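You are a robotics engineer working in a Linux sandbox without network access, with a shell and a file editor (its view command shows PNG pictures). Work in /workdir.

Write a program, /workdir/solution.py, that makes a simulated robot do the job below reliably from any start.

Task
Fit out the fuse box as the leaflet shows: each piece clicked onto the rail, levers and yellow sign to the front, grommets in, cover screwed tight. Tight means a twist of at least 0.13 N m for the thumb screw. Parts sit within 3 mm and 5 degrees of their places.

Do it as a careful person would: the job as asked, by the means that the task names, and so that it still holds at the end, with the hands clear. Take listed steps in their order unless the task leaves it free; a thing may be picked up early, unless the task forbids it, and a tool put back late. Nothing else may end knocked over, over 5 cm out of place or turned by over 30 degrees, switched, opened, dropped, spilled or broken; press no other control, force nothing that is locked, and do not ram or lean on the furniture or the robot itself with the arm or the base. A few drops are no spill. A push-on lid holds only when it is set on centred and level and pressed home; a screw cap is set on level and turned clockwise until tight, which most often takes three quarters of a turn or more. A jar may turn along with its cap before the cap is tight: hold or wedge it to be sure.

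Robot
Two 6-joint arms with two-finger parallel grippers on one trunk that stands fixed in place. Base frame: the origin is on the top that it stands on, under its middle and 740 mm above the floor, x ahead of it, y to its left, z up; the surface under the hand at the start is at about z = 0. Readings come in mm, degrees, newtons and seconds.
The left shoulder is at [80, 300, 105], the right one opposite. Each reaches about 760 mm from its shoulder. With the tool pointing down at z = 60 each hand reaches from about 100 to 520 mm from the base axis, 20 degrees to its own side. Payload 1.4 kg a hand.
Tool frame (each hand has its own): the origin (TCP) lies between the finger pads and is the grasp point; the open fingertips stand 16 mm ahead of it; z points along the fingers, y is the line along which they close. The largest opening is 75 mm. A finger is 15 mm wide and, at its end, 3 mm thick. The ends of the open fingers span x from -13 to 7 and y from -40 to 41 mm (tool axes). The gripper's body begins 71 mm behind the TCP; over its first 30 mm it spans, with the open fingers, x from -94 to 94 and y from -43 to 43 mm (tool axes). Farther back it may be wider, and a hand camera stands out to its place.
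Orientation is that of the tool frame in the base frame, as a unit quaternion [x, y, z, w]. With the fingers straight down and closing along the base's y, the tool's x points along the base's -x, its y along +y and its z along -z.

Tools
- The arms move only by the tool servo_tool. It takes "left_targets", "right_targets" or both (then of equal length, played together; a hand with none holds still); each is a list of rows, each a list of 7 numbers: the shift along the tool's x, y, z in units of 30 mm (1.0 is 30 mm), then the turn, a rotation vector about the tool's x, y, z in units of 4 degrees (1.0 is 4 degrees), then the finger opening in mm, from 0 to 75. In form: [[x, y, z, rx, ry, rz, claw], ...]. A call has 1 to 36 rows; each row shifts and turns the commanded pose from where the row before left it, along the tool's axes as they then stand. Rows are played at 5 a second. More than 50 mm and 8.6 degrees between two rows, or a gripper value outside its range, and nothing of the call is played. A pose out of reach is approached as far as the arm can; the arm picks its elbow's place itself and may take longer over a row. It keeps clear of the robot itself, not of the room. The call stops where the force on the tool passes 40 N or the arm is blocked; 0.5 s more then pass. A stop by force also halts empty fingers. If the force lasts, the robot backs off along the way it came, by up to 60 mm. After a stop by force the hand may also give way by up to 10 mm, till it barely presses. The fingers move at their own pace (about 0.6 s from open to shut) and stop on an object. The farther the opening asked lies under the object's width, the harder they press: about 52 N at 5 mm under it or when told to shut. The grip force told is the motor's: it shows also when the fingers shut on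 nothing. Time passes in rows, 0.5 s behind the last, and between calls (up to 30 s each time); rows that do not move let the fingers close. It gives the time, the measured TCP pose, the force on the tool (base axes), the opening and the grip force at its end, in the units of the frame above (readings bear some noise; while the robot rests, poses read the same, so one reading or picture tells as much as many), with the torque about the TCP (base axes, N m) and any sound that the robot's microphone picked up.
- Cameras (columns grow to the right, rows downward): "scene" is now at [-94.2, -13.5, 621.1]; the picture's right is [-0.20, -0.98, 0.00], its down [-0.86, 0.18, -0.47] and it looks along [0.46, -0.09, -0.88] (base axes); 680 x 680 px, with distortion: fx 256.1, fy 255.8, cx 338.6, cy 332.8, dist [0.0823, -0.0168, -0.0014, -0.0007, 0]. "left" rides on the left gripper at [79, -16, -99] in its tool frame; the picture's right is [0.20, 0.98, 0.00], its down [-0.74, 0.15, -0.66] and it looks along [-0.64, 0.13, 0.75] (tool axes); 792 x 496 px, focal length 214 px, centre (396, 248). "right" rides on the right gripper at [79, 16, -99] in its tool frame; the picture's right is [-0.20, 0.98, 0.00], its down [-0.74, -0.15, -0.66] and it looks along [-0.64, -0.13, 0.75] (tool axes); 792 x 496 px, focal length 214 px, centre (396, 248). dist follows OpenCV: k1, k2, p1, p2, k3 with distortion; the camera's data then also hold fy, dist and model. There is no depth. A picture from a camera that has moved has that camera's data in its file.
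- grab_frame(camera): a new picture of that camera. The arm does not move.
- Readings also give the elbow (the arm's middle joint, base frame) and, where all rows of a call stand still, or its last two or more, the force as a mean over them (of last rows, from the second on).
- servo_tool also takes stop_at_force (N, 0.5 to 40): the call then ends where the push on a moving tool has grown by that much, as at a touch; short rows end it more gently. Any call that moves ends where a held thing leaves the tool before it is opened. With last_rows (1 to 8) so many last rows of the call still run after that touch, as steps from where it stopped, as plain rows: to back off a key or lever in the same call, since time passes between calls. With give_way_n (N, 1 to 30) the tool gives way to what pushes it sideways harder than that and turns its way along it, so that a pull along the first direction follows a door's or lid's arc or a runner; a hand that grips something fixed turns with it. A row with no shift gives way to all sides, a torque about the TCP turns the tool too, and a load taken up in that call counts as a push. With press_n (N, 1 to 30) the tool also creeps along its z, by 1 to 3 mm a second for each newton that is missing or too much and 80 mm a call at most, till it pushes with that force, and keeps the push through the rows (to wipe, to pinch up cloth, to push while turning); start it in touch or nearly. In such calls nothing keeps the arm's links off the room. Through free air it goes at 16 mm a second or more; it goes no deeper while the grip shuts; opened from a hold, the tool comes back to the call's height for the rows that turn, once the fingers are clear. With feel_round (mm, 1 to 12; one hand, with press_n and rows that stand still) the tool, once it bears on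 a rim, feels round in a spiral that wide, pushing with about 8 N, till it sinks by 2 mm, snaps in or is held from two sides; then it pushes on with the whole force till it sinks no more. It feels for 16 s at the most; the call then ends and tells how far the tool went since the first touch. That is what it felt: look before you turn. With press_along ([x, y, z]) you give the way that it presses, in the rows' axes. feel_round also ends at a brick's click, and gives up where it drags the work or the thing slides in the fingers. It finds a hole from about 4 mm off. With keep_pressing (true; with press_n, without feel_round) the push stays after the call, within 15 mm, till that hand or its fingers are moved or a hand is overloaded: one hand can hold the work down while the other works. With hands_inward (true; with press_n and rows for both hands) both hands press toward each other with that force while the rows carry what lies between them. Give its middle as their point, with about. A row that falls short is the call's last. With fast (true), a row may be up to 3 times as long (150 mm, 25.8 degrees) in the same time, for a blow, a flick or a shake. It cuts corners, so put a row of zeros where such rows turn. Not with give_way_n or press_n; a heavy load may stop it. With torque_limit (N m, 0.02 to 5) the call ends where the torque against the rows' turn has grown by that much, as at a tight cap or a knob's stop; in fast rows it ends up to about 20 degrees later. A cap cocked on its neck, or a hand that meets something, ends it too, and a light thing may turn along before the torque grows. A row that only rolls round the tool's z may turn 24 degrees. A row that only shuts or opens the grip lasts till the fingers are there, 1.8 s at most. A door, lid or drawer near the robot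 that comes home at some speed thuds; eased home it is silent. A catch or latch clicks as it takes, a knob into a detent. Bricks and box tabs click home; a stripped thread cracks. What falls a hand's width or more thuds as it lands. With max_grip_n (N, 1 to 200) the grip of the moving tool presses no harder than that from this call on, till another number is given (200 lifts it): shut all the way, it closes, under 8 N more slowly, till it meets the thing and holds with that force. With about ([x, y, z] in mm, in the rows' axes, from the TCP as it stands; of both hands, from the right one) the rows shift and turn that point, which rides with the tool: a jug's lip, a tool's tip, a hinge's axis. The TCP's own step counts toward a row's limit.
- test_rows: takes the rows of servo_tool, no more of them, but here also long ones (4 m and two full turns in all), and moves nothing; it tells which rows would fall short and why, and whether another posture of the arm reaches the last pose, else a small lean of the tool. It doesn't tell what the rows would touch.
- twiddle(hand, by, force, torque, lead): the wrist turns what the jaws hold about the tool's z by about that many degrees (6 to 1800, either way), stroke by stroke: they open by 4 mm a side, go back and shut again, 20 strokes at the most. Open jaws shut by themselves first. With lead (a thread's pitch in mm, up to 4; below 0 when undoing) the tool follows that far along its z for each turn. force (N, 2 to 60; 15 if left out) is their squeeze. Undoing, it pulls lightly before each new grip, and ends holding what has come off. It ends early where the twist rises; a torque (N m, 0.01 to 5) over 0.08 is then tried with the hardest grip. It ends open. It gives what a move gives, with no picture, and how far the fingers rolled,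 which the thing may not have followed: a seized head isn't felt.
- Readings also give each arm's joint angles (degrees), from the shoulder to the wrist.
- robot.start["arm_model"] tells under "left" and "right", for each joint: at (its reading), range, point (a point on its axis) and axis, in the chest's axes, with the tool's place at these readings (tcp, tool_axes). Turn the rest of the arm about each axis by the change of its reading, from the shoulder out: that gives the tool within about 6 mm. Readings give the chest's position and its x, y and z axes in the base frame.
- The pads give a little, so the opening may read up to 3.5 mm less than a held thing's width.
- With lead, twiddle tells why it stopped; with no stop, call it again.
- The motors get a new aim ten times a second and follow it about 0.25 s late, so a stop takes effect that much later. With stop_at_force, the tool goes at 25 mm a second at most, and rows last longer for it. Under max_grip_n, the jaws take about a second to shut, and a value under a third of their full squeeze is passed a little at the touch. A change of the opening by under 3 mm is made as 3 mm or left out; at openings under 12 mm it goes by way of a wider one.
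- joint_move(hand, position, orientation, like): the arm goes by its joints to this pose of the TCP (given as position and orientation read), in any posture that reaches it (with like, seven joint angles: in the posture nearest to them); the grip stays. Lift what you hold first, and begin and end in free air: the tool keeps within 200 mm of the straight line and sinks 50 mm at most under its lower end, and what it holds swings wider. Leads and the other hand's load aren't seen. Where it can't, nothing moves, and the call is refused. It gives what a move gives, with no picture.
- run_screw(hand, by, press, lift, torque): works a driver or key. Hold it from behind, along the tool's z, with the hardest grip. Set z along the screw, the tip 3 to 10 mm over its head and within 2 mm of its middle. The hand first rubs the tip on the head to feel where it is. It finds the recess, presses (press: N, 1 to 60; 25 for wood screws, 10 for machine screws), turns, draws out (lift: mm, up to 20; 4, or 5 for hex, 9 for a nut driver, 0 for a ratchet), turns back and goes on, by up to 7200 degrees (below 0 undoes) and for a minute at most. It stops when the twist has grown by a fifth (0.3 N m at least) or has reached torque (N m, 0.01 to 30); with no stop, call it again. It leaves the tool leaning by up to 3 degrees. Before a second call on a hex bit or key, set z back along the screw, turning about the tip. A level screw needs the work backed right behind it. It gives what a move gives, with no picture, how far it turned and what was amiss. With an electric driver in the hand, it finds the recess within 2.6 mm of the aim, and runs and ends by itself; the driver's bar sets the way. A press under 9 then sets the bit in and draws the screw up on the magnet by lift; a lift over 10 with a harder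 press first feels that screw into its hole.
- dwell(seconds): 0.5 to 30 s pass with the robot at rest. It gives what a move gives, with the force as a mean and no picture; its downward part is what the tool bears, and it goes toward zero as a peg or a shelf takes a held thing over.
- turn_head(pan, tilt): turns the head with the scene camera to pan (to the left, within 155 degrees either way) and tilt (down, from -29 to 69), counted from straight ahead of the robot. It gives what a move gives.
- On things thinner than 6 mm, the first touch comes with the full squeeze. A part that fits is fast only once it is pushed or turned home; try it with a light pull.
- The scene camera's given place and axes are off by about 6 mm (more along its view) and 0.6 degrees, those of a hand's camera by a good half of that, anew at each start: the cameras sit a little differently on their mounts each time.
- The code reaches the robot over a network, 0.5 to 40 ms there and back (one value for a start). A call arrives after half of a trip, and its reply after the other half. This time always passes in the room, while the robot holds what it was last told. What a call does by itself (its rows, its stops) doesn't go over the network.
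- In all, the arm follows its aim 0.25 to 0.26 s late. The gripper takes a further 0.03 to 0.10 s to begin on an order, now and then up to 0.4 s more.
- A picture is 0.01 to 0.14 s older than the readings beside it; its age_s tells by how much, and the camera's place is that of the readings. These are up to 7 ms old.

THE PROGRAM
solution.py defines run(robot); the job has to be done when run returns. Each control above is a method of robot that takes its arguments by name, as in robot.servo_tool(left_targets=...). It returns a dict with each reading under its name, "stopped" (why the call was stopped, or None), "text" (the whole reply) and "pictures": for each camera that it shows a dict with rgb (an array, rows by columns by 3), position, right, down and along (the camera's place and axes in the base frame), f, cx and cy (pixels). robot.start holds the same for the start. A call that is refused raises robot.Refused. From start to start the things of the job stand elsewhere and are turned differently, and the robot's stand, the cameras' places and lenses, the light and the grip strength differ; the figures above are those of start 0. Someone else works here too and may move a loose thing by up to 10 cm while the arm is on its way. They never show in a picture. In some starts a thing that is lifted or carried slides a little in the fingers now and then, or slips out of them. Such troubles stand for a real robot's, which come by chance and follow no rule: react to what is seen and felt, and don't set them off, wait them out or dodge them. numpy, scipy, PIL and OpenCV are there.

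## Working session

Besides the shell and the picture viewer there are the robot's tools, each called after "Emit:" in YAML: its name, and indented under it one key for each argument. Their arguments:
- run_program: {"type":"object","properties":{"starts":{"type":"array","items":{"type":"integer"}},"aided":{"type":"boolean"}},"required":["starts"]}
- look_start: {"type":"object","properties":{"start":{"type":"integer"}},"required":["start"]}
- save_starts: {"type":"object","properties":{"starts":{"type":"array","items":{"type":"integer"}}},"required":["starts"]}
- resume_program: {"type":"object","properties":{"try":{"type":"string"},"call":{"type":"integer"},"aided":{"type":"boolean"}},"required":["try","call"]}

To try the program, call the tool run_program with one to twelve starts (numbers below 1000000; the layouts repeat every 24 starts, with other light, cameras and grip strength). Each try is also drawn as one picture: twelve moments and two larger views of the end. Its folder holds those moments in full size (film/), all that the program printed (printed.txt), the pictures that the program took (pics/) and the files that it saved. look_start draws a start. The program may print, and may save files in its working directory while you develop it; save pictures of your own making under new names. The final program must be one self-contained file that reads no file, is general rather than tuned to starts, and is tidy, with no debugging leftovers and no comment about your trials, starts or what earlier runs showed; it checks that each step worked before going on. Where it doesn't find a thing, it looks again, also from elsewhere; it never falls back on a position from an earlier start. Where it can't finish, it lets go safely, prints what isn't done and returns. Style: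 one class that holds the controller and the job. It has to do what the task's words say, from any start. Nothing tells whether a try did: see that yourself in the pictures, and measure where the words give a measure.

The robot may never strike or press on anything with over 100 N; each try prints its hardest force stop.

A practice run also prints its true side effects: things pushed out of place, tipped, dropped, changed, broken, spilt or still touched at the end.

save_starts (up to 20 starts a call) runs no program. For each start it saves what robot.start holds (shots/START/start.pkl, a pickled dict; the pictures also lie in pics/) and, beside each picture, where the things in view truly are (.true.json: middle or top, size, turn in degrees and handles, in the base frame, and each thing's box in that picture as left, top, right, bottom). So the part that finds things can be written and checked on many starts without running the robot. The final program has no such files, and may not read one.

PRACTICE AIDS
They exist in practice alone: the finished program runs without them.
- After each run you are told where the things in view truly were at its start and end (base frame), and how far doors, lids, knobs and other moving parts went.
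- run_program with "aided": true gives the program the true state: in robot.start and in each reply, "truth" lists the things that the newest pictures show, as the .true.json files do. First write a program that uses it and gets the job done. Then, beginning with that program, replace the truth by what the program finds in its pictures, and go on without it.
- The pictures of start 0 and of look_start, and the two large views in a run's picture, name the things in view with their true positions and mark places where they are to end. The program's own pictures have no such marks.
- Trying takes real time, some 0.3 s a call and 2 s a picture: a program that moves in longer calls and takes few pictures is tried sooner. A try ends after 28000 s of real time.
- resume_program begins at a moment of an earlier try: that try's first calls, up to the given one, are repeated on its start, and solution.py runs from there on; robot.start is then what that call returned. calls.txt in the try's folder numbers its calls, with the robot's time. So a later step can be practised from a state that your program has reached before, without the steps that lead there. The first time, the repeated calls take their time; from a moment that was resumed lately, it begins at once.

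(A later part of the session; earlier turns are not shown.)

Emit:
resume_program:
  try: "027_start1"
  call: 637
  aided: true

```text
start 1: the program ran to its end; ended at 1110 s after 34 calls; force stops 0; side effects: fb screw0 is still touched; picture: runs/031_start1/film.png
truly, at the start (base frame, mm): cable grommet middle [290.0, -65.0, 13.0], turned -117.0 degrees; cable grommet middle [394.0, -54.0, 13.0], turned -104.0 degrees; fuse box cover middle [273.0, 69.0, 10.0], turned 3.0 degrees; isolator middle [338.0, 661.0, 18.0], turned -94.0 degrees; trip switch middle [462.0, 697.0, 18.0], turned 58.0 degrees; cooker trip middle [223.0, 728.0, 9.0], turned 6.0 degrees; ring trip middle [422.0, 546.0, 9.0], turned -6.0 degrees; heater trip middle [95.0, 520.0, 9.0], turned -138.0 degrees; shed trip middle [74.0, 659.0, 9.0], turned -124.0 degrees; lighting trip middle [163.0, 855.0, 9.0], turned -72.0 degrees; lighting trip middle [303.0, 766.0, 9.0], turned -164.0 degrees; blanking piece middle [268.0, 558.0, 31.0], turned 71.0 degrees; thumb screw middle [220.0, -63.0, 19.0], turned -90.0 degrees; thumb screw middle [220.0, -117.0, 19.0], turned -90.0 degrees; leaflet middle [579.0, 400.0, 133.0], turned -90.0 degrees
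truly, at the end (base frame, mm): cable grommet middle [358.0, 290.0, 56.0], turned -90.0 degrees; fuse box cover middle [286.0, 351.0, 80.0], turned -90.0 degrees; isolator middle [285.0, 269.0, 55.0], turned -90.0 degrees; trip switch middle [285.0, 305.0, 55.0], turned -90.0 degrees; cooker trip middle [285.0, 332.0, 55.0], turned -90.0 degrees; ring trip middle [285.0, 350.0, 55.0], turned -90.0 degrees; heater trip middle [285.0, 368.0, 55.0], turned -90.0 degrees; shed trip middle [285.0, 386.0, 55.0], turned -90.0 degrees; lighting trip middle [285.0, 422.0, 55.0], turned -90.0 degrees; lighting trip middle [285.0, 404.0, 55.0], turned -90.0 degrees; blanking piece middle [285.0, 440.0, 51.0], turned 90.0 degrees; thumb screw middle [285.0, 218.0, 83.0], turned 108.0 degrees; thumb screw middle [220.0, -117.0, 19.0], turned -90.0 degrees; leaflet middle [579.0, 400.0, 133.0], turned -90.0 degrees
639 t1087 in [([285.0, 218.0, 83.0], 157.0, 0)] [0.2, -0.8, 5.6] [0.7 0.1 5.6 0.2 0.5 0.1]
641 t1088 turned 0 [([285.0, 218.0, 83.0], 157.0, 0)] [1.9, -0.7, 6.5] [ 0.9 -0.3  5.5  0.1  0.6  0. ]
643 t1090 pull [([285.0, 218.0, 83.0], 157.0, 0)] [5.2, -0.8, 1.7] [ 1.3 -0.1  5.7  0.3  0.5  0. ]
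645 t1091 pull [([285.0, 218.0, 83.0], 157.0, 0)] [0.7, -0.7, -2.5] [ 1.  -0.2  5.6  0.2  0.4  0. ]
647 t1093 back [([285.0, 218.0, 83.0], 157.0, 0)] [2.2, 0.1, 5.9] [ 1.1 -0.3  5.9  0.3  0.4 -0. ]
649 t1094 turned -10 [([285.0, 218.0, 83.0], 148.0, 0)] [-0.2, -1.0, 4.1] [ 0.7 -0.5  5.7 -0.1  0.4 -9. ]
651 t1096 pull [([285.0, 218.0, 83.0], 148.0, 0)] [0.3, 0.9, -1.1] [  1.   -0.7   5.9   0.1   0.3 -10. ]
653 t1097 pull [([285.0, 218.0, 83.0], 148.0, 0)] [1.1, 0.9, -2.5] [ 0.7 -0.5  5.8  0.1  0.3 -9.9]
655 t1098 back [([285.0, 218.0, 83.0], 148.0, 0)] [2.3, -1.1, 5.2] [  0.9  -0.6   5.8   0.1   0.4 -10. ]
657 t1100 turned -25 [([285.0, 218.0, 83.0], 134.0, 0)] [0.9, -0.4, 5.3] [  0.6  -0.8   5.7   0.1   0.3 -24.2]
659 t1101 pull [([285.0, 218.0, 83.0], 133.0, 0)] [1.1, -0.9, 0.7] [  0.6  -0.2   6.    0.2   0.4 -24.7]
661 t1102 pull [([285.0, 218.0, 83.0], 133.0, 0)] [-1.0, 0.5, -4.5] [  0.7  -0.7   6.    0.1   0.4 -24.9]
663 t1104 back [([285.0, 218.0, 83.0], 133.0, 0)] [-0.5, 0.7, 3.9] [  0.6  -0.9   5.8   0.    0.4 -24.9]
665 t1106 turned -50 [([285.0, 218.0, 83.0], 109.0, 0)] [0.9, 1.1, 4.0] [  0.   -0.8   5.9  -0.    0.8 -48.9]
667 t1107 pull [([285.0, 218.0, 83.0], 108.0, 0)] [-2.7, 2.1, -3.2] [ -0.   -0.6   6.1  -0.1   0.6 -49.7]
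669 t1108 pull [([285.0, 218.0, 83.0], 108.0, 0)] [-0.6, 0.5, -1.4] [ -0.   -0.5   5.9  -0.1   0.5 -49.8]
671 t1110 back [([285.0, 218.0, 83.0], 108.0, 0)] [1.1, 0.3, 5.3] [  0.2  -0.7   5.9  -0.    0.6 -49.9]
```

```bash
cd /workdir && cat build.sh && wc -l src/*.py harness.py && cat src/1_geometry.py src/2_shapes.py
```

```text
#!/bin/bash
cd /workdir && cat src/1_*.py src/2_*.py src/3_*.py src/4_*.py src/5_*.py > core.py 2>/dev/null
  166 src/1_geometry.py
  286 src/2_shapes.py
  270 src/3_vision.py
  801 src/4_class.py
  154 src/5_job.py
  111 harness.py
 1788 total
"""Fits out the fuse box: grommets, rail pieces, cover and thumb screws.

Things are known by their shapes and found by matching those shapes to the edges
in the cameras' pictures. The box serves as a target for calibrating the arms. A
planner chooses grasps, and sets a thing down on the bench for a new grasp where
no single grasp takes it to its place.

Lengths are in mm and angles in degrees; poses are 4 x 4 matrices. The box's frame
has x to the right, y to the back and z up, with its origin on the bench.
"""
import functools
import itertools
from types import SimpleNamespace as Record

import cv2
import numpy as np
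from numpy.linalg import inv, norm
from scipy.optimize import least_squares
from scipy.spatial import ConvexHull, cKDTree
from scipy.spatial.transform import Rotation

X, Y, Z = 0, 1, 2


# ---------------------------------------------------------------- rigid motions

def shift(x=0.0, y=0.0, z=0.0):
    offset = np.stack(np.broadcast_arrays(x, y, z), -1)
    pose = np.zeros(offset.shape[:-1] + (4, 4)) + np.eye(4)
    pose[..., :3, 3] = offset
    return pose


def turn(axis, angle):
    angle = np.radians(angle)
    i, j = (axis + 1) % 3, (axis + 2) % 3
    pose = np.zeros(np.shape(angle) + (4, 4)) + np.eye(4)
    pose[..., i, i] = pose[..., j, j] = np.cos(angle)
    pose[..., j, i], pose[..., i, j] = np.sin(angle), -np.sin(angle)
    return pose


def from_vector(vector):
    """The pose with this shift and rotation vector."""
    vector = np.asarray(vector, float)
    pose = shift(*vector.T[:3])
    pose[..., :3, :3] = Rotation.from_rotvec(np.radians(vector[..., 3:])).as_matrix()
    return pose


def to_vector(pose):
    rotation = np.degrees(Rotation.from_matrix(pose[..., :3, :3]).as_rotvec())
    return np.concatenate([pose[..., :3, 3], rotation], -1)


def carry(pose, points):
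    """Points moved by a pose, or by each of many."""
    points = np.asarray(points)
    if points.ndim == 1:
        return pose[..., :3, :3] @ points + pose[..., :3, 3]
    return points @ np.swapaxes(pose[..., :3, :3], -1, -2) + pose[..., None, :3, 3]


def apart(a, b):
    """Distance and angle between poses."""
    step = to_vector(inv(a) @ b)
    return norm(step[..., :3], axis=-1), norm(step[..., 3:], axis=-1)


def about(point, motion):
    return shift(*point) @ motion @ shift(*-np.asarray(point))


def grid(*ranges):
    return np.array(list(itertools.product(*ranges)), float)


def unit(vectors):
    return vectors / np.maximum(norm(vectors, axis=-1, keepdims=True), 1e-9)


def within(points, others, radius):
    """Which points lie near one of the others."""
    return cKDTree(others).query(points)[0] < radius if len(others) else np.zeros(len(points), bool)


def densest(points, radius, weights=None):
    """Marks the points in the fullest ball of this radius."""
    if not len(points):
        return np.zeros(0, bool)
    near = norm(points[::len(points) // 200 + 1, None] - points, axis=2) < radius
    return near[np.argmax(near.sum(1) if weights is None else near @ weights)]


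def rectangle(points, votes, angle):
    """The rectangle round the origin, turned by an angle, that holds most votes."""
    steps = np.arange(-1500, 1501, 10)
    total = np.histogram2d(*carry(turn(Z, -angle), points)[:, :2].T, [steps] * 2, weights=votes)[0]
    total, zero = np.pad(total.cumsum(0).cumsum(1), (1, 0)), len(steps) // 2
    ends = [[zero - 10, zero + 10], [zero - 10, zero + 10]]
    for axis in (X, Y) * 3:
        low, high = ends[1 - axis]
        strip = total.take(high, 1 - axis) - total.take(low, 1 - axis)
        ends[axis] = [zero - strip[zero::-1].argmin(), zero + strip[zero:].argmax()]
    (left, right), (front, back) = steps[ends]
    return Record(pose=turn(Z, angle), reach=np.array([right, back, -left, -front]), votes=np.ptp(strip[ends[Y]]))


# ---------------------------------------------------------------- the arms

SIDE = {'left': 1, 'right': -1}
BASE = {hand: np.array([60.0, 300.0 * side, 0.0]) for hand, side in SIDE.items()}
JOINTS = ((Z, (0, 0, 0), 0), (Y, (20, 0, 105), 0), (Y, (0, 0, 264), -90),
          (Y, (245, 0, 60), -90), (X, (0, 0, -74), 0), (Z, (0, 0, 0), 0))
FLANGE = shift(-44, 0, -166.3) @ turn(Y, 180)
LOWEST = np.array([-140, -75, 24, -88, -88, -118])
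HIGHEST = np.array([140, 115, 172, 88, 88, 118])
MASSES = ((1, 1.2, (0, 0, 132)), (2, 1.0, (125, 0, 50)), (3, 0.45, (0, 0, -55)),
          (4, 0.4, (0, 0, -10)), (6, 0.7, (-40, 0, -95)))
SAG = np.array([0, 0.06, 0, 0.52, 1.1, 0])          # degrees per N m, unseen by the motors
STIFFNESS = np.array([1.5, 1.5, 1.5, 0.18, 0.18, 0.18])     # N m per degree


def links(hand, q):
    """The frames of the six joints and of the tool."""
    q, frame, frames = np.asarray(q, float), shift(*BASE[hand]), []
    for k, (axis, place, rest) in enumerate(JOINTS):
        frame = frame @ shift(*place) @ turn(axis, q[..., k] + rest)
        frames.append(frame)
    return frames + [frame @ FLANGE]


def forward(hand, q):
    return links(hand, q)[-1]


def inverse(hand, pose):
    """Joint angles for tool poses, and the room left to the nearest joint limit."""
    wrist = pose @ inv(FLANGE)
    x, y, z = np.moveaxis(wrist[..., :3, 3] - BASE[hand], -1, 0)
    swing = np.arctan2(y, x)
    rest = turn(Z, -np.degrees(swing)) @ wrist
    pitch = np.arctan2(rest[..., 0, 2], rest[..., 2, 2])
    out, up = np.hypot(x, y) + 74 * np.sin(pitch) - 20, z + 74 * np.cos(pitch) - 105
    upper, fore = 264, np.hypot(245, 60)
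    bend = np.arccos(np.clip((out ** 2 + up ** 2 - upper ** 2 - fore ** 2) / (2 * upper * fore), -1, 1))
    shoulder = np.arctan2(out, up) - np.arctan2(fore * np.sin(bend), upper + fore * np.cos(bend))
    elbow = bend + np.arctan2(60, 245)
    q = np.degrees(np.stack([swing, shoulder, elbow, pitch + np.pi - shoulder - elbow,
                             np.arcsin(np.clip(-rest[..., 1, 2], -1, 1)),
                             np.arctan2(rest[..., 1, 0], rest[..., 1, 1])], -1))
    q = (q + 180) % 360 - 180
    return q, np.minimum(q - LOWEST, HIGHEST - q).min(-1)


def joint_torques(frames, point, force):
    return np.stack([(np.cross(point - frame[..., :3, 3], force) * frame[..., :3, axis]).sum(-1)
                     for frame, (axis, _, _) in zip(frames, JOINTS)], -1) / 1000


def sag(hand, q):
    frames = links(hand, q)
    return SAG * sum(joint_torques(frames, carry(frames[link], place), (0, 0, -9.81 * mass))
                     * (np.arange(6) <= link) for link, mass, place in MASSES)


# ---------------------------------------------------------------- shapes

WHITE, BENCH, DARK, BLACK = (.85, .85, .82), (.38, .38, .39), (.2, .2, .2), (.12, .12, .12)
METAL, DULL = (.7, .68, .64), (.31, .31, .32)       # where it mirrors the room, and where the bench
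CAPS = {'red isolator': (.69, .29, .25), 'yellow trip switch': (.85, .74, .25),
        'orange cooker trip': (.81, .55, .3), 'purple ring trip': (.51, .37, .57),
        'blue heater trip': (.3, .42, .6), 'black shed trip': (.22, .21, .2),
        'green lighting trip': (.35, .56, .32), 'blanking piece': (.55, .55, .53)}
WIDE = ('red isolator', 'yellow trip switch')
GROMMET, COVER, SCREW = 'cable grommet', 'cover', 'thumb screw'
BOX, LEAFLET, HOLDER, UNKNOWN = 'box', 'leaflet', 'screw holder', 'unknown'
RIM, RAIL_TOP, POST_X, NOTCH_X, WALL_Y = 70.2, 23.5, 132.0, 60.0, 73.5
PLATE, SHOULDER, NOSE, FOOT, NOTCH_Z = 4.0, 44.0, 62.0, 19.6, 43.0
SHANK, NECK, HEAD = 11.0, 19.0, 31.0
BOTH = (-1, 1)
STANDS = shift((-27, 27), 0, 3)     # of the screws in their holder


def disc(x, y, radius, heights, sides=16):
    angles = np.arange(sides) * 2 * np.pi / sides
    return np.array([(x + radius * np.cos(a), y + radius * np.sin(a), z) for a in angles for z in heights])


def decal(xs, ys, z):
    return grid(xs, ys, (z, z + .05))


def solid(parts, step=3.0):
    """A shape made of convex parts (corners, colour), with points all along its edges."""
    planes, starts, points, along = [], [], [], []
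    for corners, _ in parts:
        hull = ConvexHull(corners)
        faces = hull.equations
        starts.append(sum(map(len, planes)))
        planes.append(faces[np.unique(faces.round(4) + 0.0, axis=0, return_index=True)[1]])
        for face, side in zip(*np.nonzero(hull.neighbors > np.arange(len(faces))[:, None])):
            a, b = corners[np.delete(hull.simplices[face], side)]
            length = norm(b - a)
            if faces[face, :3] @ faces[hull.neighbors[face, side], :3] < .999 and length > .9:
                count = max(1, round(length / step))
                points.append(a + (b - a) * (np.arange(count)[:, None] + .5) / count)
                along += [(b - a) / length] * count
    points, corners = np.vstack(points), np.vstack([part[0] for part in parts])
    keep = np.unique((points * 2 + .123).round(), axis=0, return_index=True)[1]
    middle = (corners.min(0) + corners.max(0)) / 2
    return Record(parts=[part[0] for part in parts], colours=np.array([part[1] for part in parts]),
                  planes=np.vstack(planes), starts=np.array(starts), corners=corners, middle=middle,
                  radius=norm(corners - middle, axis=1).max(), points=points[keep],
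                  along=np.array(along)[keep], shiny=np.array([part[1] is METAL for part in parts]))


def finger_parts(hand, width):
    parts = []
    for side, root, end, thick in ((-1, -53.5, -61.4, 24.2), (1, -49.2, -67.9, 22.7)):
        levels = ((14.8, -5.7, 0, 1.85), (-12.6, -28, .4, 6.8), (root, -60, 2.8, thick), (end, -60, 2.8, thick))
        cuts = [grid((back, 7), SIDE[hand] * side * (width / 2 + np.array([inner, outer])), (z,))
                for z, back, inner, outer in levels]
        parts += [(np.vstack(pair), DARK) for pair in zip(cuts, cuts[1:])]
    return parts


def palm_parts(hand, width):
    return [(grid((-92, 9), SIDE[hand] * (width / 2 + np.array([-37, 20])), (-77, -62)), DARK),
            (grid((-90, 5), (-46, 46), (-100, -64)), DARK), (disc(-44, 0, 31, (-165, -90), 12), DARK)]


@functools.lru_cache(maxsize=64)
def gripper(hand, width):
    """The gripper's shape, with points that stand for it in checks of clearance."""
    parts = finger_parts(hand, width) + palm_parts(hand, width)
    camera = (carry(shift(82, -16 * SIDE[hand], -103) @ turn(Y, -41), grid((-16, 16), (-18, 18), (-22, 8))), DARK)
    stalk = (grid((-20, 70), (-22, 22), (-135, -105)), DARK)
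    shape = solid(parts, 50)
    shape.skin = np.vstack([solid(parts[:6], 11).points, solid(parts[6:] + [camera, stalk], 22).points,
                            parts[0][0], parts[3][0], parts[7][0], camera[0]])
    return shape


@functools.lru_cache
def robot_shapes():
    """Generous shapes: the mast with the arms' feet, and the first four links of an arm with the hand."""
    fixed = [np.vstack([disc(0, 0, 30, (0,), 8), disc(-170, 0, 34, (600,), 8)]), disc(0, 0, 58, (0, 25))]
    fixed += [grid((x - 40, x + 40), (y - 104, y + 104), (0, 10)) for x, y, _ in BASE.values()]
    limbs = ([disc(5, 0, 46, (0, 135), 8)],
             [grid((-28, 28), (-32, 32), (-30, 230)), grid((-36, 36), (-38, 38), (215, 298))],
             [grid((-36, 80), (-40, 40), (-36, 88)), grid((60, 275), (-30, 30), (28, 90))],
             [grid((-34, 34), (-38, 38), (-100, 30))])
    hand = [grid((-92, 10), (-58, 58), (-100, -60)), disc(-44, 0, 33, (-170, -90), 8),
            np.vstack([grid((-60, 8), (-62, 62), (-60,)), grid((-7, 8), (-42, 42), (16,))]),
            grid((-20, 100), (-30, 30), (-135, -88))]
    return ([solid([(part, DARK)], 999) for part in fixed],
            *[solid([(part, DARK) for part in parts], 999) for parts in (*limbs, hand)])


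def half_width(kind):
    return 17.7 if kind in WIDE else 8.7


def piece_parts(kind):
    """The first part is the coloured cap; the lever is towards -y."""
    half = half_width(kind)
    xs = (-half, half)
    parts = [(grid(xs, (-22.5, 22.5), (52, NOSE)), CAPS[kind]), (grid(xs, (-40.5, 40.5), (4, SHOULDER)), WHITE),
             (grid(xs, (-22.5, 22.5), (SHOULDER - 1, 52)), WHITE)]
    for s in BOTH:
        foot = ((40.5, 0), (40.5, 5), (17.9, 5), (17.9, 1.5), (19.4, 0))
        parts.append((np.array([(x, s * y, z) for x in xs for y, z in foot]), WHITE))
    if kind != 'blanking piece':
        parts += [(grid((4.2 - half, half - 4.2), (-15.7, -9.2), (NOSE, 69.7)),
                   WHITE if kind == 'black shed trip' else BLACK),
                  (decal((2.8 - half, half - 2.8), (-17, 2), NOSE), BLACK)]
        parts += [(disc(x, 32 * s, 4.2, (SHOULDER, SHOULDER + .05), 10), DARK)
                  for s in BOTH for x in ((-9, 9) if kind in WIDE else (0,))]
    return parts


def box_parts():
    height = (12, RIM)
    parts = [(grid((-165, 165), (-85, 85), (0, 12.4)), (.36, .22, .15)),
             (grid((-149, 149), (-74, 74), (12, 15.2)), (.68, .68, .66)),
             (grid((-150, 150), (-75, -72), height), WHITE), (grid((-150, 150), (72, 75), (12, 46.2)), WHITE),
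             (grid((-47.2, 47.2), (72, 75), (44, RIM)), WHITE),
             (grid((-109, 109), (-17.5, 17.5), (RAIL_TOP - 2, RAIL_TOP)), (.52, .49, .34))]
    for s in BOTH:
        parts += [(grid((150 * s, 147 * s), (-75, 75), height), WHITE),
                  (grid((72.8 * s, 150 * s), (72, 75), (44, RIM)), WHITE),
                  (disc(POST_X * s, 0, 7.2, height), WHITE), (disc(POST_X * s, 0, 2.5, (RIM, RIM + .05), 10), BLACK),
                  (grid((100 * s, 106.5 * s), (-20, 20), (RAIL_TOP - 1, 35.2)), (.5, .5, .52))]
    return parts + [(decal((18 * k - 6, 18 * k + 6), (-2.5, 2.5), RAIL_TOP), (.36, .35, .31)) for k in range(-5, 6)]


def cover_parts():
    parts = [(decal((-125, -55), (-66, -38), PLATE), (.9, .8, .2))]
    for s in BOTH:
        for xs, ys in (((-150, 150), (23.5 * s, 75 * s)), ((100 * s, 150 * s), (-24, 24))):
            parts += [(grid(xs, ys, (0, PLATE - .1)), (.6, .6, .6)), (grid(xs, ys, (PLATE - .1, PLATE)), WHITE)]
        parts += [(grid((-34, 34), (46 * s, 58 * s), (PLATE, 20)), WHITE),
                  (disc(POST_X * s, 0, 3.2, (PLATE, PLATE + .05), 10), DARK)]
    return parts


def grommet_parts():
    flanges = [np.vstack([grid((-17, 17), (2.9 * s, 6.2 * s), (0, 26.4)),
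                          grid((-16.3, 16.3), (2.2 * s, 6.8 * s), (.7, 25.7))]) for s in BOTH]
    rubber = (.18, .18, .18)
    return [(flange, rubber) for flange in flanges] + [(grid((-13, 13), (-3, 3), (3, 26.2)), (.06, .06, .06)),
                                                       (decal((-12.9, 12.9), (-2, 2), 26.2), rubber)]


def screw_parts():
    return [(disc(0, 0, 9.3, (NECK, HEAD), 40), METAL), (disc(0, 0, 5, (SHANK, NECK + 1), 24), METAL),
            (disc(0, 0, 2.4, (0, SHANK + 1), 14), METAL)]


def holder_parts():
    grey = (.31, .31, .32)
    return ([(grid((-37, 37), (-10, 10), (0, 14)), grey), (grid((-49, 49), (-7, 7), (0, 3)), grey)]
            + [(disc(43 * s, 0, 3.3, (3, 3.5), 12), (.6, .58, .56)) for s in BOTH]
            + [(disc(*stand[:2, 3], 2.7, (14, 14.05), 10), BLACK) for stand in STANDS])


@functools.lru_cache
def loaded_holder(screws):
    return solid(holder_parts() + [(carry(stand, corners), colour) for stand in STANDS[:screws]
                                   for corners, colour in screw_parts()], 2)


def leaflet_parts():
    """A board that leans back on a foot and a strut, cut into strips so that its heights follow the slope."""
    cuts = [grid((-210, 210), (140 * t - 96.5, 140 * t - 93), (265 * t,)) for t in np.linspace(0, 1, 17)]
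    strut = np.array([(x, y, z) for x in (-130, 130) for y, z in ((0, 0), (88, 0), (0, 170))])
    return ([(np.vstack(pair), WHITE) for pair in zip(cuts, cuts[1:])]
            + [(grid((-210, 210), (-94, 96.5), (0, 2.5)), WHITE), (strut, WHITE)])


# ---------------------------------------------------------------- grasps

FINGER = np.array([(7, 16), (-7, 16), (-29, -12), (-61, -50), (7, -50)], float)     # tool x, z


def pinches(site, width, face, barred, leans, cost=0.0):
    """Grasps that close along the y axis of a site in a thing.

    For each lean from the site's -z, and for both ways round, the fingers are set so that
    they cover most of the face and stay out of what is barred. Both are rectangles
    (x, x, z, z) of the site.
    """
    inner = grid(np.arange(-30, 7, 1.5), np.arange(-10, 15.5, 1.5))
    inner = inner[inner[:, 0] > np.interp(inner[:, 1], FINGER[3:0:-1, 1], FINGER[3:0:-1, 0])]
    edge = np.vstack([np.linspace(a, b, 30) for a, b in zip(FINGER, np.roll(FINGER, -1, 0))])
    xs, zs = np.arange(face[0] - 20, face[1] + 20, .5), np.arange(face[2] - 20, face[3] + 20, .5)
    middle = np.reshape(face, (2, 2)).mean(1)

    def count(points, x0, x1, z0, z1):
        x, z = xs[:, None] + points[:, 0], zs[:, None] + points[:, 1]
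        return ((x > x0) & (x < x1)).astype('f4') @ ((z > z0) & (z < z1)).astype('f4').T

    grasps = []
    for lean, way in itertools.product(leans, (0, 180)):
        tool = turn(Y, 180 + lean) @ turn(Z, way)
        plane = tool[np.ix_((X, Z), (X, Z))].T
        area = count(inner @ plane, *face) * 1.5 ** 2
        blocked = sum(count(edge @ plane, *part) for part in barred) > 0
        pad = middle - np.array([-2, 5]) @ plane
        merit = np.where(blocked, -np.inf, area - 12 * np.hypot(xs[:, None] - pad[0], zs - pad[1]))
        i, k = np.unravel_index(merit.argmax(), merit.shape)
        if area[i, k] > 55:
            grasps.append(Record(pose=site @ shift(xs[i], 0, zs[k]) @ tool, width=width, lean=lean,
                                 cost=cost + 150 / area[i, k]))
    return grasps


FAR = 500
MIRROR = (np.eye(4), turn(Z, 180))


@functools.lru_cache
def piece_grasps(half):
    grasps = []
    for side in MIRROR:
        across_nose = pinches(side, 45, (-half, half, SHOULDER, NOSE),
                              [(-half - 2, half + 2, -FAR, SHOULDER + 2)] + [(half - 2, FAR, -FAR, NOSE + 3)],
                              (12, 0, -12, -24, -36, -44, -50, -56, -66, -78, -90, -105, -120, -130, -136))
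        for grasp in across_nose:
            grasp.seats = side is MIRROR[0] and grasp.lean >= -24
        grasps += across_nose
        for end in BOTH:
            site = side @ shift(0, 0, SHOULDER / 2) @ turn(X, -90 * end)
            across_end = pinches(site, SHOULDER, (-half, half, 22.5, 40.5),
                                 [(-half - 2, half + 2, -FAR, 25), (half - 2.5, FAR, -FAR, FAR)],
                                 (-46, -54, -70, -90, -110, -126, -134), cost=1.0)
            for grasp in across_end:
                grasp.seats = False
            grasps += across_end
    return grasps


def seating(grasps, most):
    for grasp in grasps:
        grasp.seats = abs(grasp.lean) <= most
    return grasps


@functools.lru_cache
def model(kind):
    """Shape of a kind of thing, the poses that it rests in, and its grasps."""
    upright, grasps, lies = [np.eye(4)], [], [(np.eye(4), 180)]
    if kind in CAPS:
        shape, grasps = solid(piece_parts(kind), 2), piece_grasps(half_width(kind))
        rests = upright + [shift(z=half_width(kind)) @ turn(Y, 90 * s) @ shift(z=-31) for s in BOTH]
        lies = lies + [(rests[1], 360)]
    elif kind == GROMMET:
        shape, rests = solid(grommet_parts(), 1.5), upright
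        grasps = seating(pinches(np.eye(4), 13.5, (-17, 17, 8, 26.4), [(-FAR, FAR, -FAR, 9)],
                                 (-45, -35, -22, -10, 0, 10, 22, 35, 45)), 45)
    elif kind == SCREW:
        shape, rests = solid(screw_parts(), 1.5), [shift(z=9.3) @ turn(Y, 90) @ shift(z=-22), shift(z=3)]
        grasps = seating(pinches(np.eye(4), 18.6, (-7, 7, NECK, HEAD), [(-FAR, FAR, -FAR, 15), (7, FAR, -FAR, NECK)],
                                 (0, -15, -30, -45, -52, -60, -75, -90)), 60)
        lies = [(rests[0], 360)]
        for grasp in grasps:
            grasp.cost += 3 * (grasp.lean != 0)
    elif kind == COVER:
        shape, rests = solid(cover_parts(), 4), upright
        for y, x in itertools.product((-52, 52), (-14, 0, 14)):
            grasps += seating(pinches(shift(x, y), 12, (-18, 18, PLATE, 20), [(-FAR, FAR, -FAR, PLATE + 2.5)],
                                      (-30, -15, 0, 15, 30), cost=abs(x) / 14), 30)
    else:
        parts = {BOX: box_parts, HOLDER: holder_parts, LEAFLET: leaflet_parts}[kind]()
        shape, rests = solid(parts, {BOX: 5, HOLDER: 2, LEAFLET: 12}[kind]), upright
    hull = solid([(part, WHITE) for part in shape.parts if np.ptp(part, axis=0).min() > 1], 14)
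    return Record(shape=shape, rests=rests, lies=lies, grasps=grasps, skin=np.vstack([hull.points, hull.corners[::2]]))


def levelled(kind, pose):
    """The resting pose next to this one."""
    thing = model(kind)
    up = pose[2, :3]
    rest = max(thing.rests, key=lambda rest: rest[2, 2] * up[2] if kind == SCREW and abs(up[2]) > .7
               else -abs(rest[2, 2]) if kind == SCREW else rest[2, :3] @ up)
    axis = Z if abs(rest[2, 2]) < .5 else X
    heading = np.degrees(np.arctan2(pose[1, axis], pose[0, axis]) - np.arctan2(rest[1, axis], rest[0, axis]))
    level = turn(Z, heading) @ rest
    return shift(*(carry(pose, thing.shape.middle) - carry(level, thing.shape.middle))[:2]) @ level
```

```bash
cd /workdir && cat src/3_vision.py
```

```text
# ---------------------------------------------------------------- vision

LOOSELY = (8, 8, 1.5, .6, .6, 8)        # how far a thing may be from where it is expected: mm and degrees
ON_BENCH = (5, 5, 1.5, .6, .6, 4)
IN_HAND = (5, 5, .4, .3, .3, 3)
HORIZON = -.45                          # mirrored rays that fall more steeply than this meet the bench


def camera_pose(picture):
    pose = shift(*picture['position'])
    u, _, v = np.linalg.svd(np.stack([picture['right'], picture['down'], picture['along']], 1))
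    pose[:3, :3] = u @ v
    return pose


def make_view(picture, pose):
    """A picture freed of distortion, with its camera."""
    focal = np.array([picture['f'], picture.get('fy', picture['f'])], float)
    centre = np.array([picture['cx'], picture['cy']]) - .5
    image = np.asarray(picture['rgb'], 'f4') / 255
    if np.any(picture.get('dist', 0)):
        matrix = np.array([[focal[0], 0, centre[0]], [0, focal[1], centre[1]], [0, 0, 1]])
        image = cv2.undistort(image, matrix, np.array(picture['dist'], float))
    valid = cv2.erode(image.any(2).astype('u1'), np.ones((11, 11), 'u1')) > 0
    return Record(image=image, valid=valid, pose=pose, focal=focal, centre=centre,
                  size=np.array(image.shape[1::-1]), own=[], slopes={})


def project(view, points):
    local = (points - view.pose[:3, 3]) @ view.pose[:3, :3]
    return local[..., :2] / np.maximum(local[..., 2:], 1e-3) * view.focal + view.centre


def rays(view, pixels):
    flat = (pixels - view.centre) / view.focal
    return unit(np.concatenate([flat, np.ones_like(flat[..., :1])], -1)) @ view.pose[:3, :3].T


def sample(image, pixels):
    """Image values at an array (rows, columns, 2) of places."""
    return cv2.remap(image, pixels.astype('f4'), None, cv2.INTER_LINEAR)


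def cast(bodies, origin, directions, margin=0.0):
    """What rays meet first among bodies (shape, pose), grown by a margin, and the bench."""
    count = len(directions)
    hit = Record(depth=np.minimum(origin[2] / np.maximum(-directions[:, 2], 1e-6), 5000),
                 colour=np.tile(BENCH, (count, 1)), normal=np.zeros((count, 3)),
                 body=np.full(count, -1), part=np.full(count, -1))
    for number, (shape, pose) in enumerate(bodies):
        start, local = carry(inv(pose), origin), directions @ pose[:3, :3]
        towards = shape.middle - start
        reach = local @ towards
        radius = shape.radius + 2 * margin
        near = np.nonzero((towards @ towards - reach ** 2 < radius ** 2) & (reach > -radius))[0]
        for k in np.array_split(near, len(near) // 4000 + 1) if len(near) else ():
            slope = (local[k] @ shape.planes[:, :3].T).astype('f4')
            slope[slope == 0] = 1e-9
            meets = -(shape.planes[:, :3] @ start + shape.planes[:, 3] - margin).astype('f4') / slope
            entering = np.where(slope < 0, meets, -np.inf)
            enter = np.maximum.reduceat(entering, shape.starts, 1)
            leave = np.minimum.reduceat(np.where(slope > 0, meets, np.inf), shape.starts, 1)
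            enter[(enter > leave) | (enter < 0)] = np.inf
            first = enter.min(1) < hit.depth[k]
            k, depth, part = k[first], enter[first].min(1), enter[first].argmin(1)
            normal = shape.planes[(entering[first] == depth[:, None]).argmax(1), :3] @ pose[:3, :3].T
            hit.depth[k], hit.body[k], hit.part[k], hit.normal[k] = depth, number, part, normal
            mirrored = directions[k] - 2 * normal * (directions[k] * normal).sum(1, keepdims=True)
            hit.colour[k] = np.where(shape.shiny[part, None], np.where(mirrored[:, 2:] > HORIZON, METAL, DULL),
                                     shape.colours[part] * (.72 + .28 * np.clip(normal[:, 2:], -.5, 1)))
    return hit


def outline(view, shape, pose, others, every=1):
    """The points of a shape's edges that should show, with the contrast across them."""
    eye = view.pose[:3, 3]
    points = carry(pose, shape.points)
    pixels = project(view, points)
    k = np.nonzero((pixels > 3).all(1) & (pixels < view.size - 4).all(1)
                   & ((points - eye) @ view.pose[:3, 2] > 15))[0][::every]
    points, pixels, along = points[k], pixels[k], shape.along[k] @ pose[:3, :3].T
    sight = unit(points - eye)
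    across = np.cross(sight, along)
    aside = unit(across) * .2 / view.focal[0]
    hit = cast([(shape, pose)] + others, eye, np.vstack([sight - aside, sight + aside]))
    depth, body, contrast = hit.depth.reshape(2, -1), hit.body.reshape(2, -1), hit.colour[len(k):] - hit.colour[:len(k)]
    shows = ((abs(depth.min(0) - norm(points - eye, axis=1)) < 1.5) & (norm(across, axis=1) > .25)
             & (body == 0).any(0) & (norm(contrast, axis=1) > .14))
    normals = unit(project(view, points + along * .1) - pixels)[:, ::-1] * (-1, 1)
    normals *= np.sign(((project(view, points + across * .1) - pixels) * normals).sum(1))[:, None]
    return Record(points=shape.points[k][shows], pixels=pixels[shows], normals=normals[shows], contrast=contrast[shows])


def probe(view, edges, reach):
    """How far along its normal each edge lies in the picture, and how clear it is."""
    steps = np.arange(-reach - 1.5, reach + 1.51, .5)
    line = edges.pixels[:, None] + steps[:, None] * edges.normals[:, None]
    along = edges.normals[:, None, ::-1] * (-1, 1)
    profile = sum(cv2.remap(view.image, (line + a * along).astype('f4'), None, cv2.INTER_CUBIC,
                            borderMode=cv2.BORDER_REPLICATE) for a in (-1, 0, 1)) / 3
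    profile = (profile * unit(edges.contrast)[:, None]).sum(2)
    slope = (profile[:, 4:] + profile[:, 3:-1] - profile[:, 1:-3] - profile[:, :-4]) / 2
    before, here, after, steps = slope[:, :-2], slope[:, 1:-1], slope[:, 2:], steps[3:-3]
    merit = np.minimum(here / norm(edges.contrast, axis=1)[:, None], .5) * np.exp(-.8 * (steps / reach) ** 2)
    merit[(here < before) | (here <= after)] = -1
    best = np.arange(len(merit)), merit.argmax(1)
    offset = steps[best[1]] + .25 * (before - after)[best] / np.minimum((before + after - 2 * here)[best], -1e-6)
    clear = np.where(merit[best] > 0, np.clip((here[best] - .025) / .08, 0, 1), 0)
    return np.where(clear > 0, offset, 0), clear


def slopes(view, blur):
    """Gradients of the picture's log colours, scaled to the height of a step."""
    if blur not in view.slopes:
        smooth = cv2.GaussianBlur(np.log(view.image + .06), (0, 0), blur)
        view.slopes[blur] = [cv2.Sobel(smooth, -1, *way) * np.hypot(blur, 1) * .31 for way in ((1, 0), (0, 1))]
    return view.slopes[blur]


def sweep(view, shape, pose, others, axes, reach, coarse=2.0, most=400):
    """The shift within the xy plane of axes that lays the outline best on the picture's edges."""
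    distance = max((carry(pose, shape.middle) - view.pose[:3, 3]) @ view.pose[:3, 2], 60)
    scale = view.focal[0] / distance
    step = max(coarse / scale, reach / 14)
    edges = outline(view, shape, pose, others, max(1, len(shape.points) // most))
    if len(edges.points) < 8:
        return 0.0, pose
    span = np.arange(-(reach // step), reach // step + .5) * step
    offsets = grid(span, span) @ axes[:3, :2].T
    pixels = project(view, carry(pose, edges.points).astype('f4') + offsets[:, None].astype('f4'))
    by_x, by_y = ((sample(slope, pixels) * unit(edges.contrast).astype('f4')).sum(2) / 1.73
                  for slope in slopes(view, min((1, 1.5, 2.2, 3.2, 4.5), key=lambda b: abs(b - .55 * step * scale))))
    nx, ny = edges.normals.T.astype('f4')
    match = np.clip((by_x * nx + by_y * ny - .5 * abs(by_y * nx - by_x * ny)) / .3, -.3, 1)
    merit = match.sum(1) / (len(nx) + 6) * (1 - .1 * (offsets ** 2).sum(1) / max(reach, 1) ** 2)
    return merit.max(), shift(*offsets[merit.argmax()]) @ pose


def fit(view, shape, prior, others, spread, axes=np.eye(4), start=None, reaches=(5, 3, 2, 2)):
    """The pose that lays a shape's edges on the picture's.

    spread tells how far it may be from the prior, along and about the given axes. The
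    result's support is the share of the edges that were found where they should be.
    """
    pivot = shift(*shape.middle)
    pivot[:3, :3] = prior[:3, :3].T @ axes[:3, :3]
    back, belief = inv(pivot), np.diag(np.asarray(spread, float) ** -2)
    pose = prior if start is None else start
    for reach in reaches:
        edges = outline(view, shape, pose, others)
        if len(edges.points) < 8:
            return Record(pose=pose, support=0.0, count=0, information=belief, pivot=pivot)
        offset, clear = probe(view, edges, reach)
        goal = (edges.pixels * edges.normals).sum(1) + offset
        for _ in range(3):
            nudged = pose @ pivot @ from_vector(np.eye(7, 6, -1) * .02) @ back
            places = (project(view, carry(nudged, edges.points)) * edges.normals).sum(2)
            slope, miss = (places[1:] - places[0]) / .02, goal - places[0]
            weighted = slope * clear / (1 + (4 * miss / reach) ** 2) ** 2 / (reach / 2) ** 2
            information = weighted @ slope.T + belief
            pull = weighted @ miss - belief @ to_vector(back @ inv(prior) @ pose @ pivot)
            pose = pose @ pivot @ from_vector(np.linalg.solve(information, pull)) @ back
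    found = clear * (abs(miss) < .8)
    return Record(pose=pose, support=found.mean(), count=found.sum(), information=information, pivot=pivot)


def track(view, shape, prior, others, spread, axes=np.eye(4)):
    """Like fit, but first searches as far as spread allows in the xy plane of the axes."""
    middle, frame = carry(prior, shape.middle), axes.copy()
    frame[:3, 3] = middle
    step = np.degrees(4 / shape.radius)
    count = min(int(2 * spread[5] / step), 6)
    trials = sorted((sweep(view, shape, frame @ turn(Z, k * step) @ inv(frame) @ prior, others, axes,
                           2 * max(spread[:2])) for k in range(-count, count + 1)), key=lambda trial: -trial[0])
    starts = [prior] + [pose for _, pose in trials[:2]]
    if abs(unit(middle - view.pose[:3, 3]) @ axes[:3, Z]) < .75:
        starts.append(sweep(view, shape, prior, others, view.pose, 2 * max(spread[:2]))[1])
    return max((fit(view, shape, prior, others, spread, axes, start) for start in starts),
               key=lambda result: result.count * result.support)


def patch(view, shape, pose, border=0):
    """Pixels that cover a shape in the picture."""
    corners = project(view, carry(pose, shape.corners))
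    low, high = np.clip([corners.min(0) - border, corners.max(0) + border], 0, view.size - 1)
    step = max(1.0, (high - low).max() / 110)
    return grid(np.arange(low[0], high[0] + .1, step), np.arange(low[1], high[1] + .1, step))


def log_colours(view, pixels):
    return np.log(sample(view.image, pixels[None])[0] + .03)


def difference(view, shape, first, second, others):
    """Evidence, from the colours alone, that a shape has the first pose rather than the second."""
    pixels = patch(view, shape, first)
    a, b = (cast([(shape, pose)] + others, view.pose[:3, 3], rays(view, pixels)) for pose in (first, second))
    change = np.log(a.colour / b.colour)
    both = (norm(change, axis=1) > .5) & (a.body <= 0) & (b.body <= 0)
    if both.sum() < 6:
        return 0.0
    seen, change = log_colours(view, pixels[both]), change[both]
    change -= change.mean(0)
    return float(((seen - seen.mean(0)) * change).sum() / max((change ** 2).sum(), 1e-6) * np.sqrt(both.sum()))


def likeness(view, shape, pose, others):
    """The correlation of a shape's colours, and the bench's round it, with the picture."""
    pixels = patch(view, shape, pose, 5)
    hit = cast([(shape, pose)] + others, view.pose[:3, 3], rays(view, pixels))
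    close = cast([(shape, pose)], view.pose[:3, 3], rays(view, pixels), 6).body == 0
    use = close & (hit.body <= 0)
    if (hit.body == 0).sum() < 20:
        return 0.0
    seen, drawn = (colours - colours.mean(0) for colours in (log_colours(view, pixels[use]), np.log(hit.colour[use])))
    return float((seen * drawn).sum() / max(norm(seen) * norm(drawn), 1e-6))


def cap_kind(view, kind, pose, others):
    """The piece, as wide as this kind, whose cap has the colour that the picture shows."""
    shape = model(kind).shape
    pixels = patch(view, shape, pose)
    hit = cast([(shape, pose)] + others, view.pose[:3, 3], rays(view, pixels))
    top = (hit.body == 0) & (hit.normal[:, 2] > .7)
    cap, body = (top & np.isin(hit.part, parts) for parts in ((0,), (1, 2)))
    if min(cap.sum(), body.sum()) < 5:
        return kind
    colour = np.median(log_colours(view, pixels[cap]), 0) - np.median(log_colours(view, pixels[body]), 0)
    strengths = np.arange(.7, 1.6, .05)[:, None]
    return min((other for other in CAPS if half_width(other) == half_width(kind)), key=lambda other: norm(
        colour - strengths * np.log((np.array(CAPS[other]) + .03) / (np.array(WHITE) + .03)), axis=1).min())


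def search(view, shape, rests, places, yaws, reach, others, keep=3):
    """The best fit of a shape that rests on the bench near one of some places."""
    trials = [sweep(view, shape, shift(*place) @ turn(Z, yaw) @ shift(*-carry(rest, shape.middle)[:2]) @ rest,
                    others, np.eye(4), reach, most=250) for place in places for rest in rests for yaw in yaws]
    trials.sort(key=lambda trial: -trial[0])
    return max((fit(view, shape, pose, others, LOOSELY, reaches=(7, 5, 3, 2, 2)) for _, pose in trials[:keep]),
               key=lambda result: result.count * result.support)


def in_sight(view, points, bodies, margin=0.0):
    """Which points are in the picture and not hidden by the bodies."""
    eye, pixels = view.pose[:3, 3], project(view, points)
    seen = (pixels > 4).all(1) & (pixels < view.size - 5).all(1) & ((points - eye) @ view.pose[:3, 2] > 15)
    if seen.any():
        seen[seen] = view.valid[tuple(pixels[seen].astype(int).T[::-1])]
        seen[seen] = cast(bodies, eye, unit(points[seen] - eye), margin).depth > norm(points[seen] - eye, axis=1) - 1
    return seen


def colours_at(view, points):
    pixels = project(view, points).astype(int)
    return np.log(view.image[pixels[:, 1], pixels[:, 0]] + .02)


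def on_level(view, pixels, height):
    """Where the rays through pixels come down to a height."""
    eye, directions = view.pose[:3, 3], rays(view, pixels)
    return eye + directions * ((eye[2] - height) / np.maximum(-directions[:, 2], 1e-3))[:, None]


def strays(view, bodies, margin):
    """The pixels beside sharp edges that belong to none of the bodies."""
    fine, coarse = (cv2.GaussianBlur(np.log(view.image + .06), (0, 0), blur) for blur in (.8, 1.8))
    pixels = 2.0 * np.argwhere(((((fine - coarse) ** 2).mean(2) > .05 ** 2) & view.valid)[::2, ::2])[:, ::-1]
    return pixels[cast(bodies, view.pose[:3, 3], rays(view, pixels), margin).body < 0]
```

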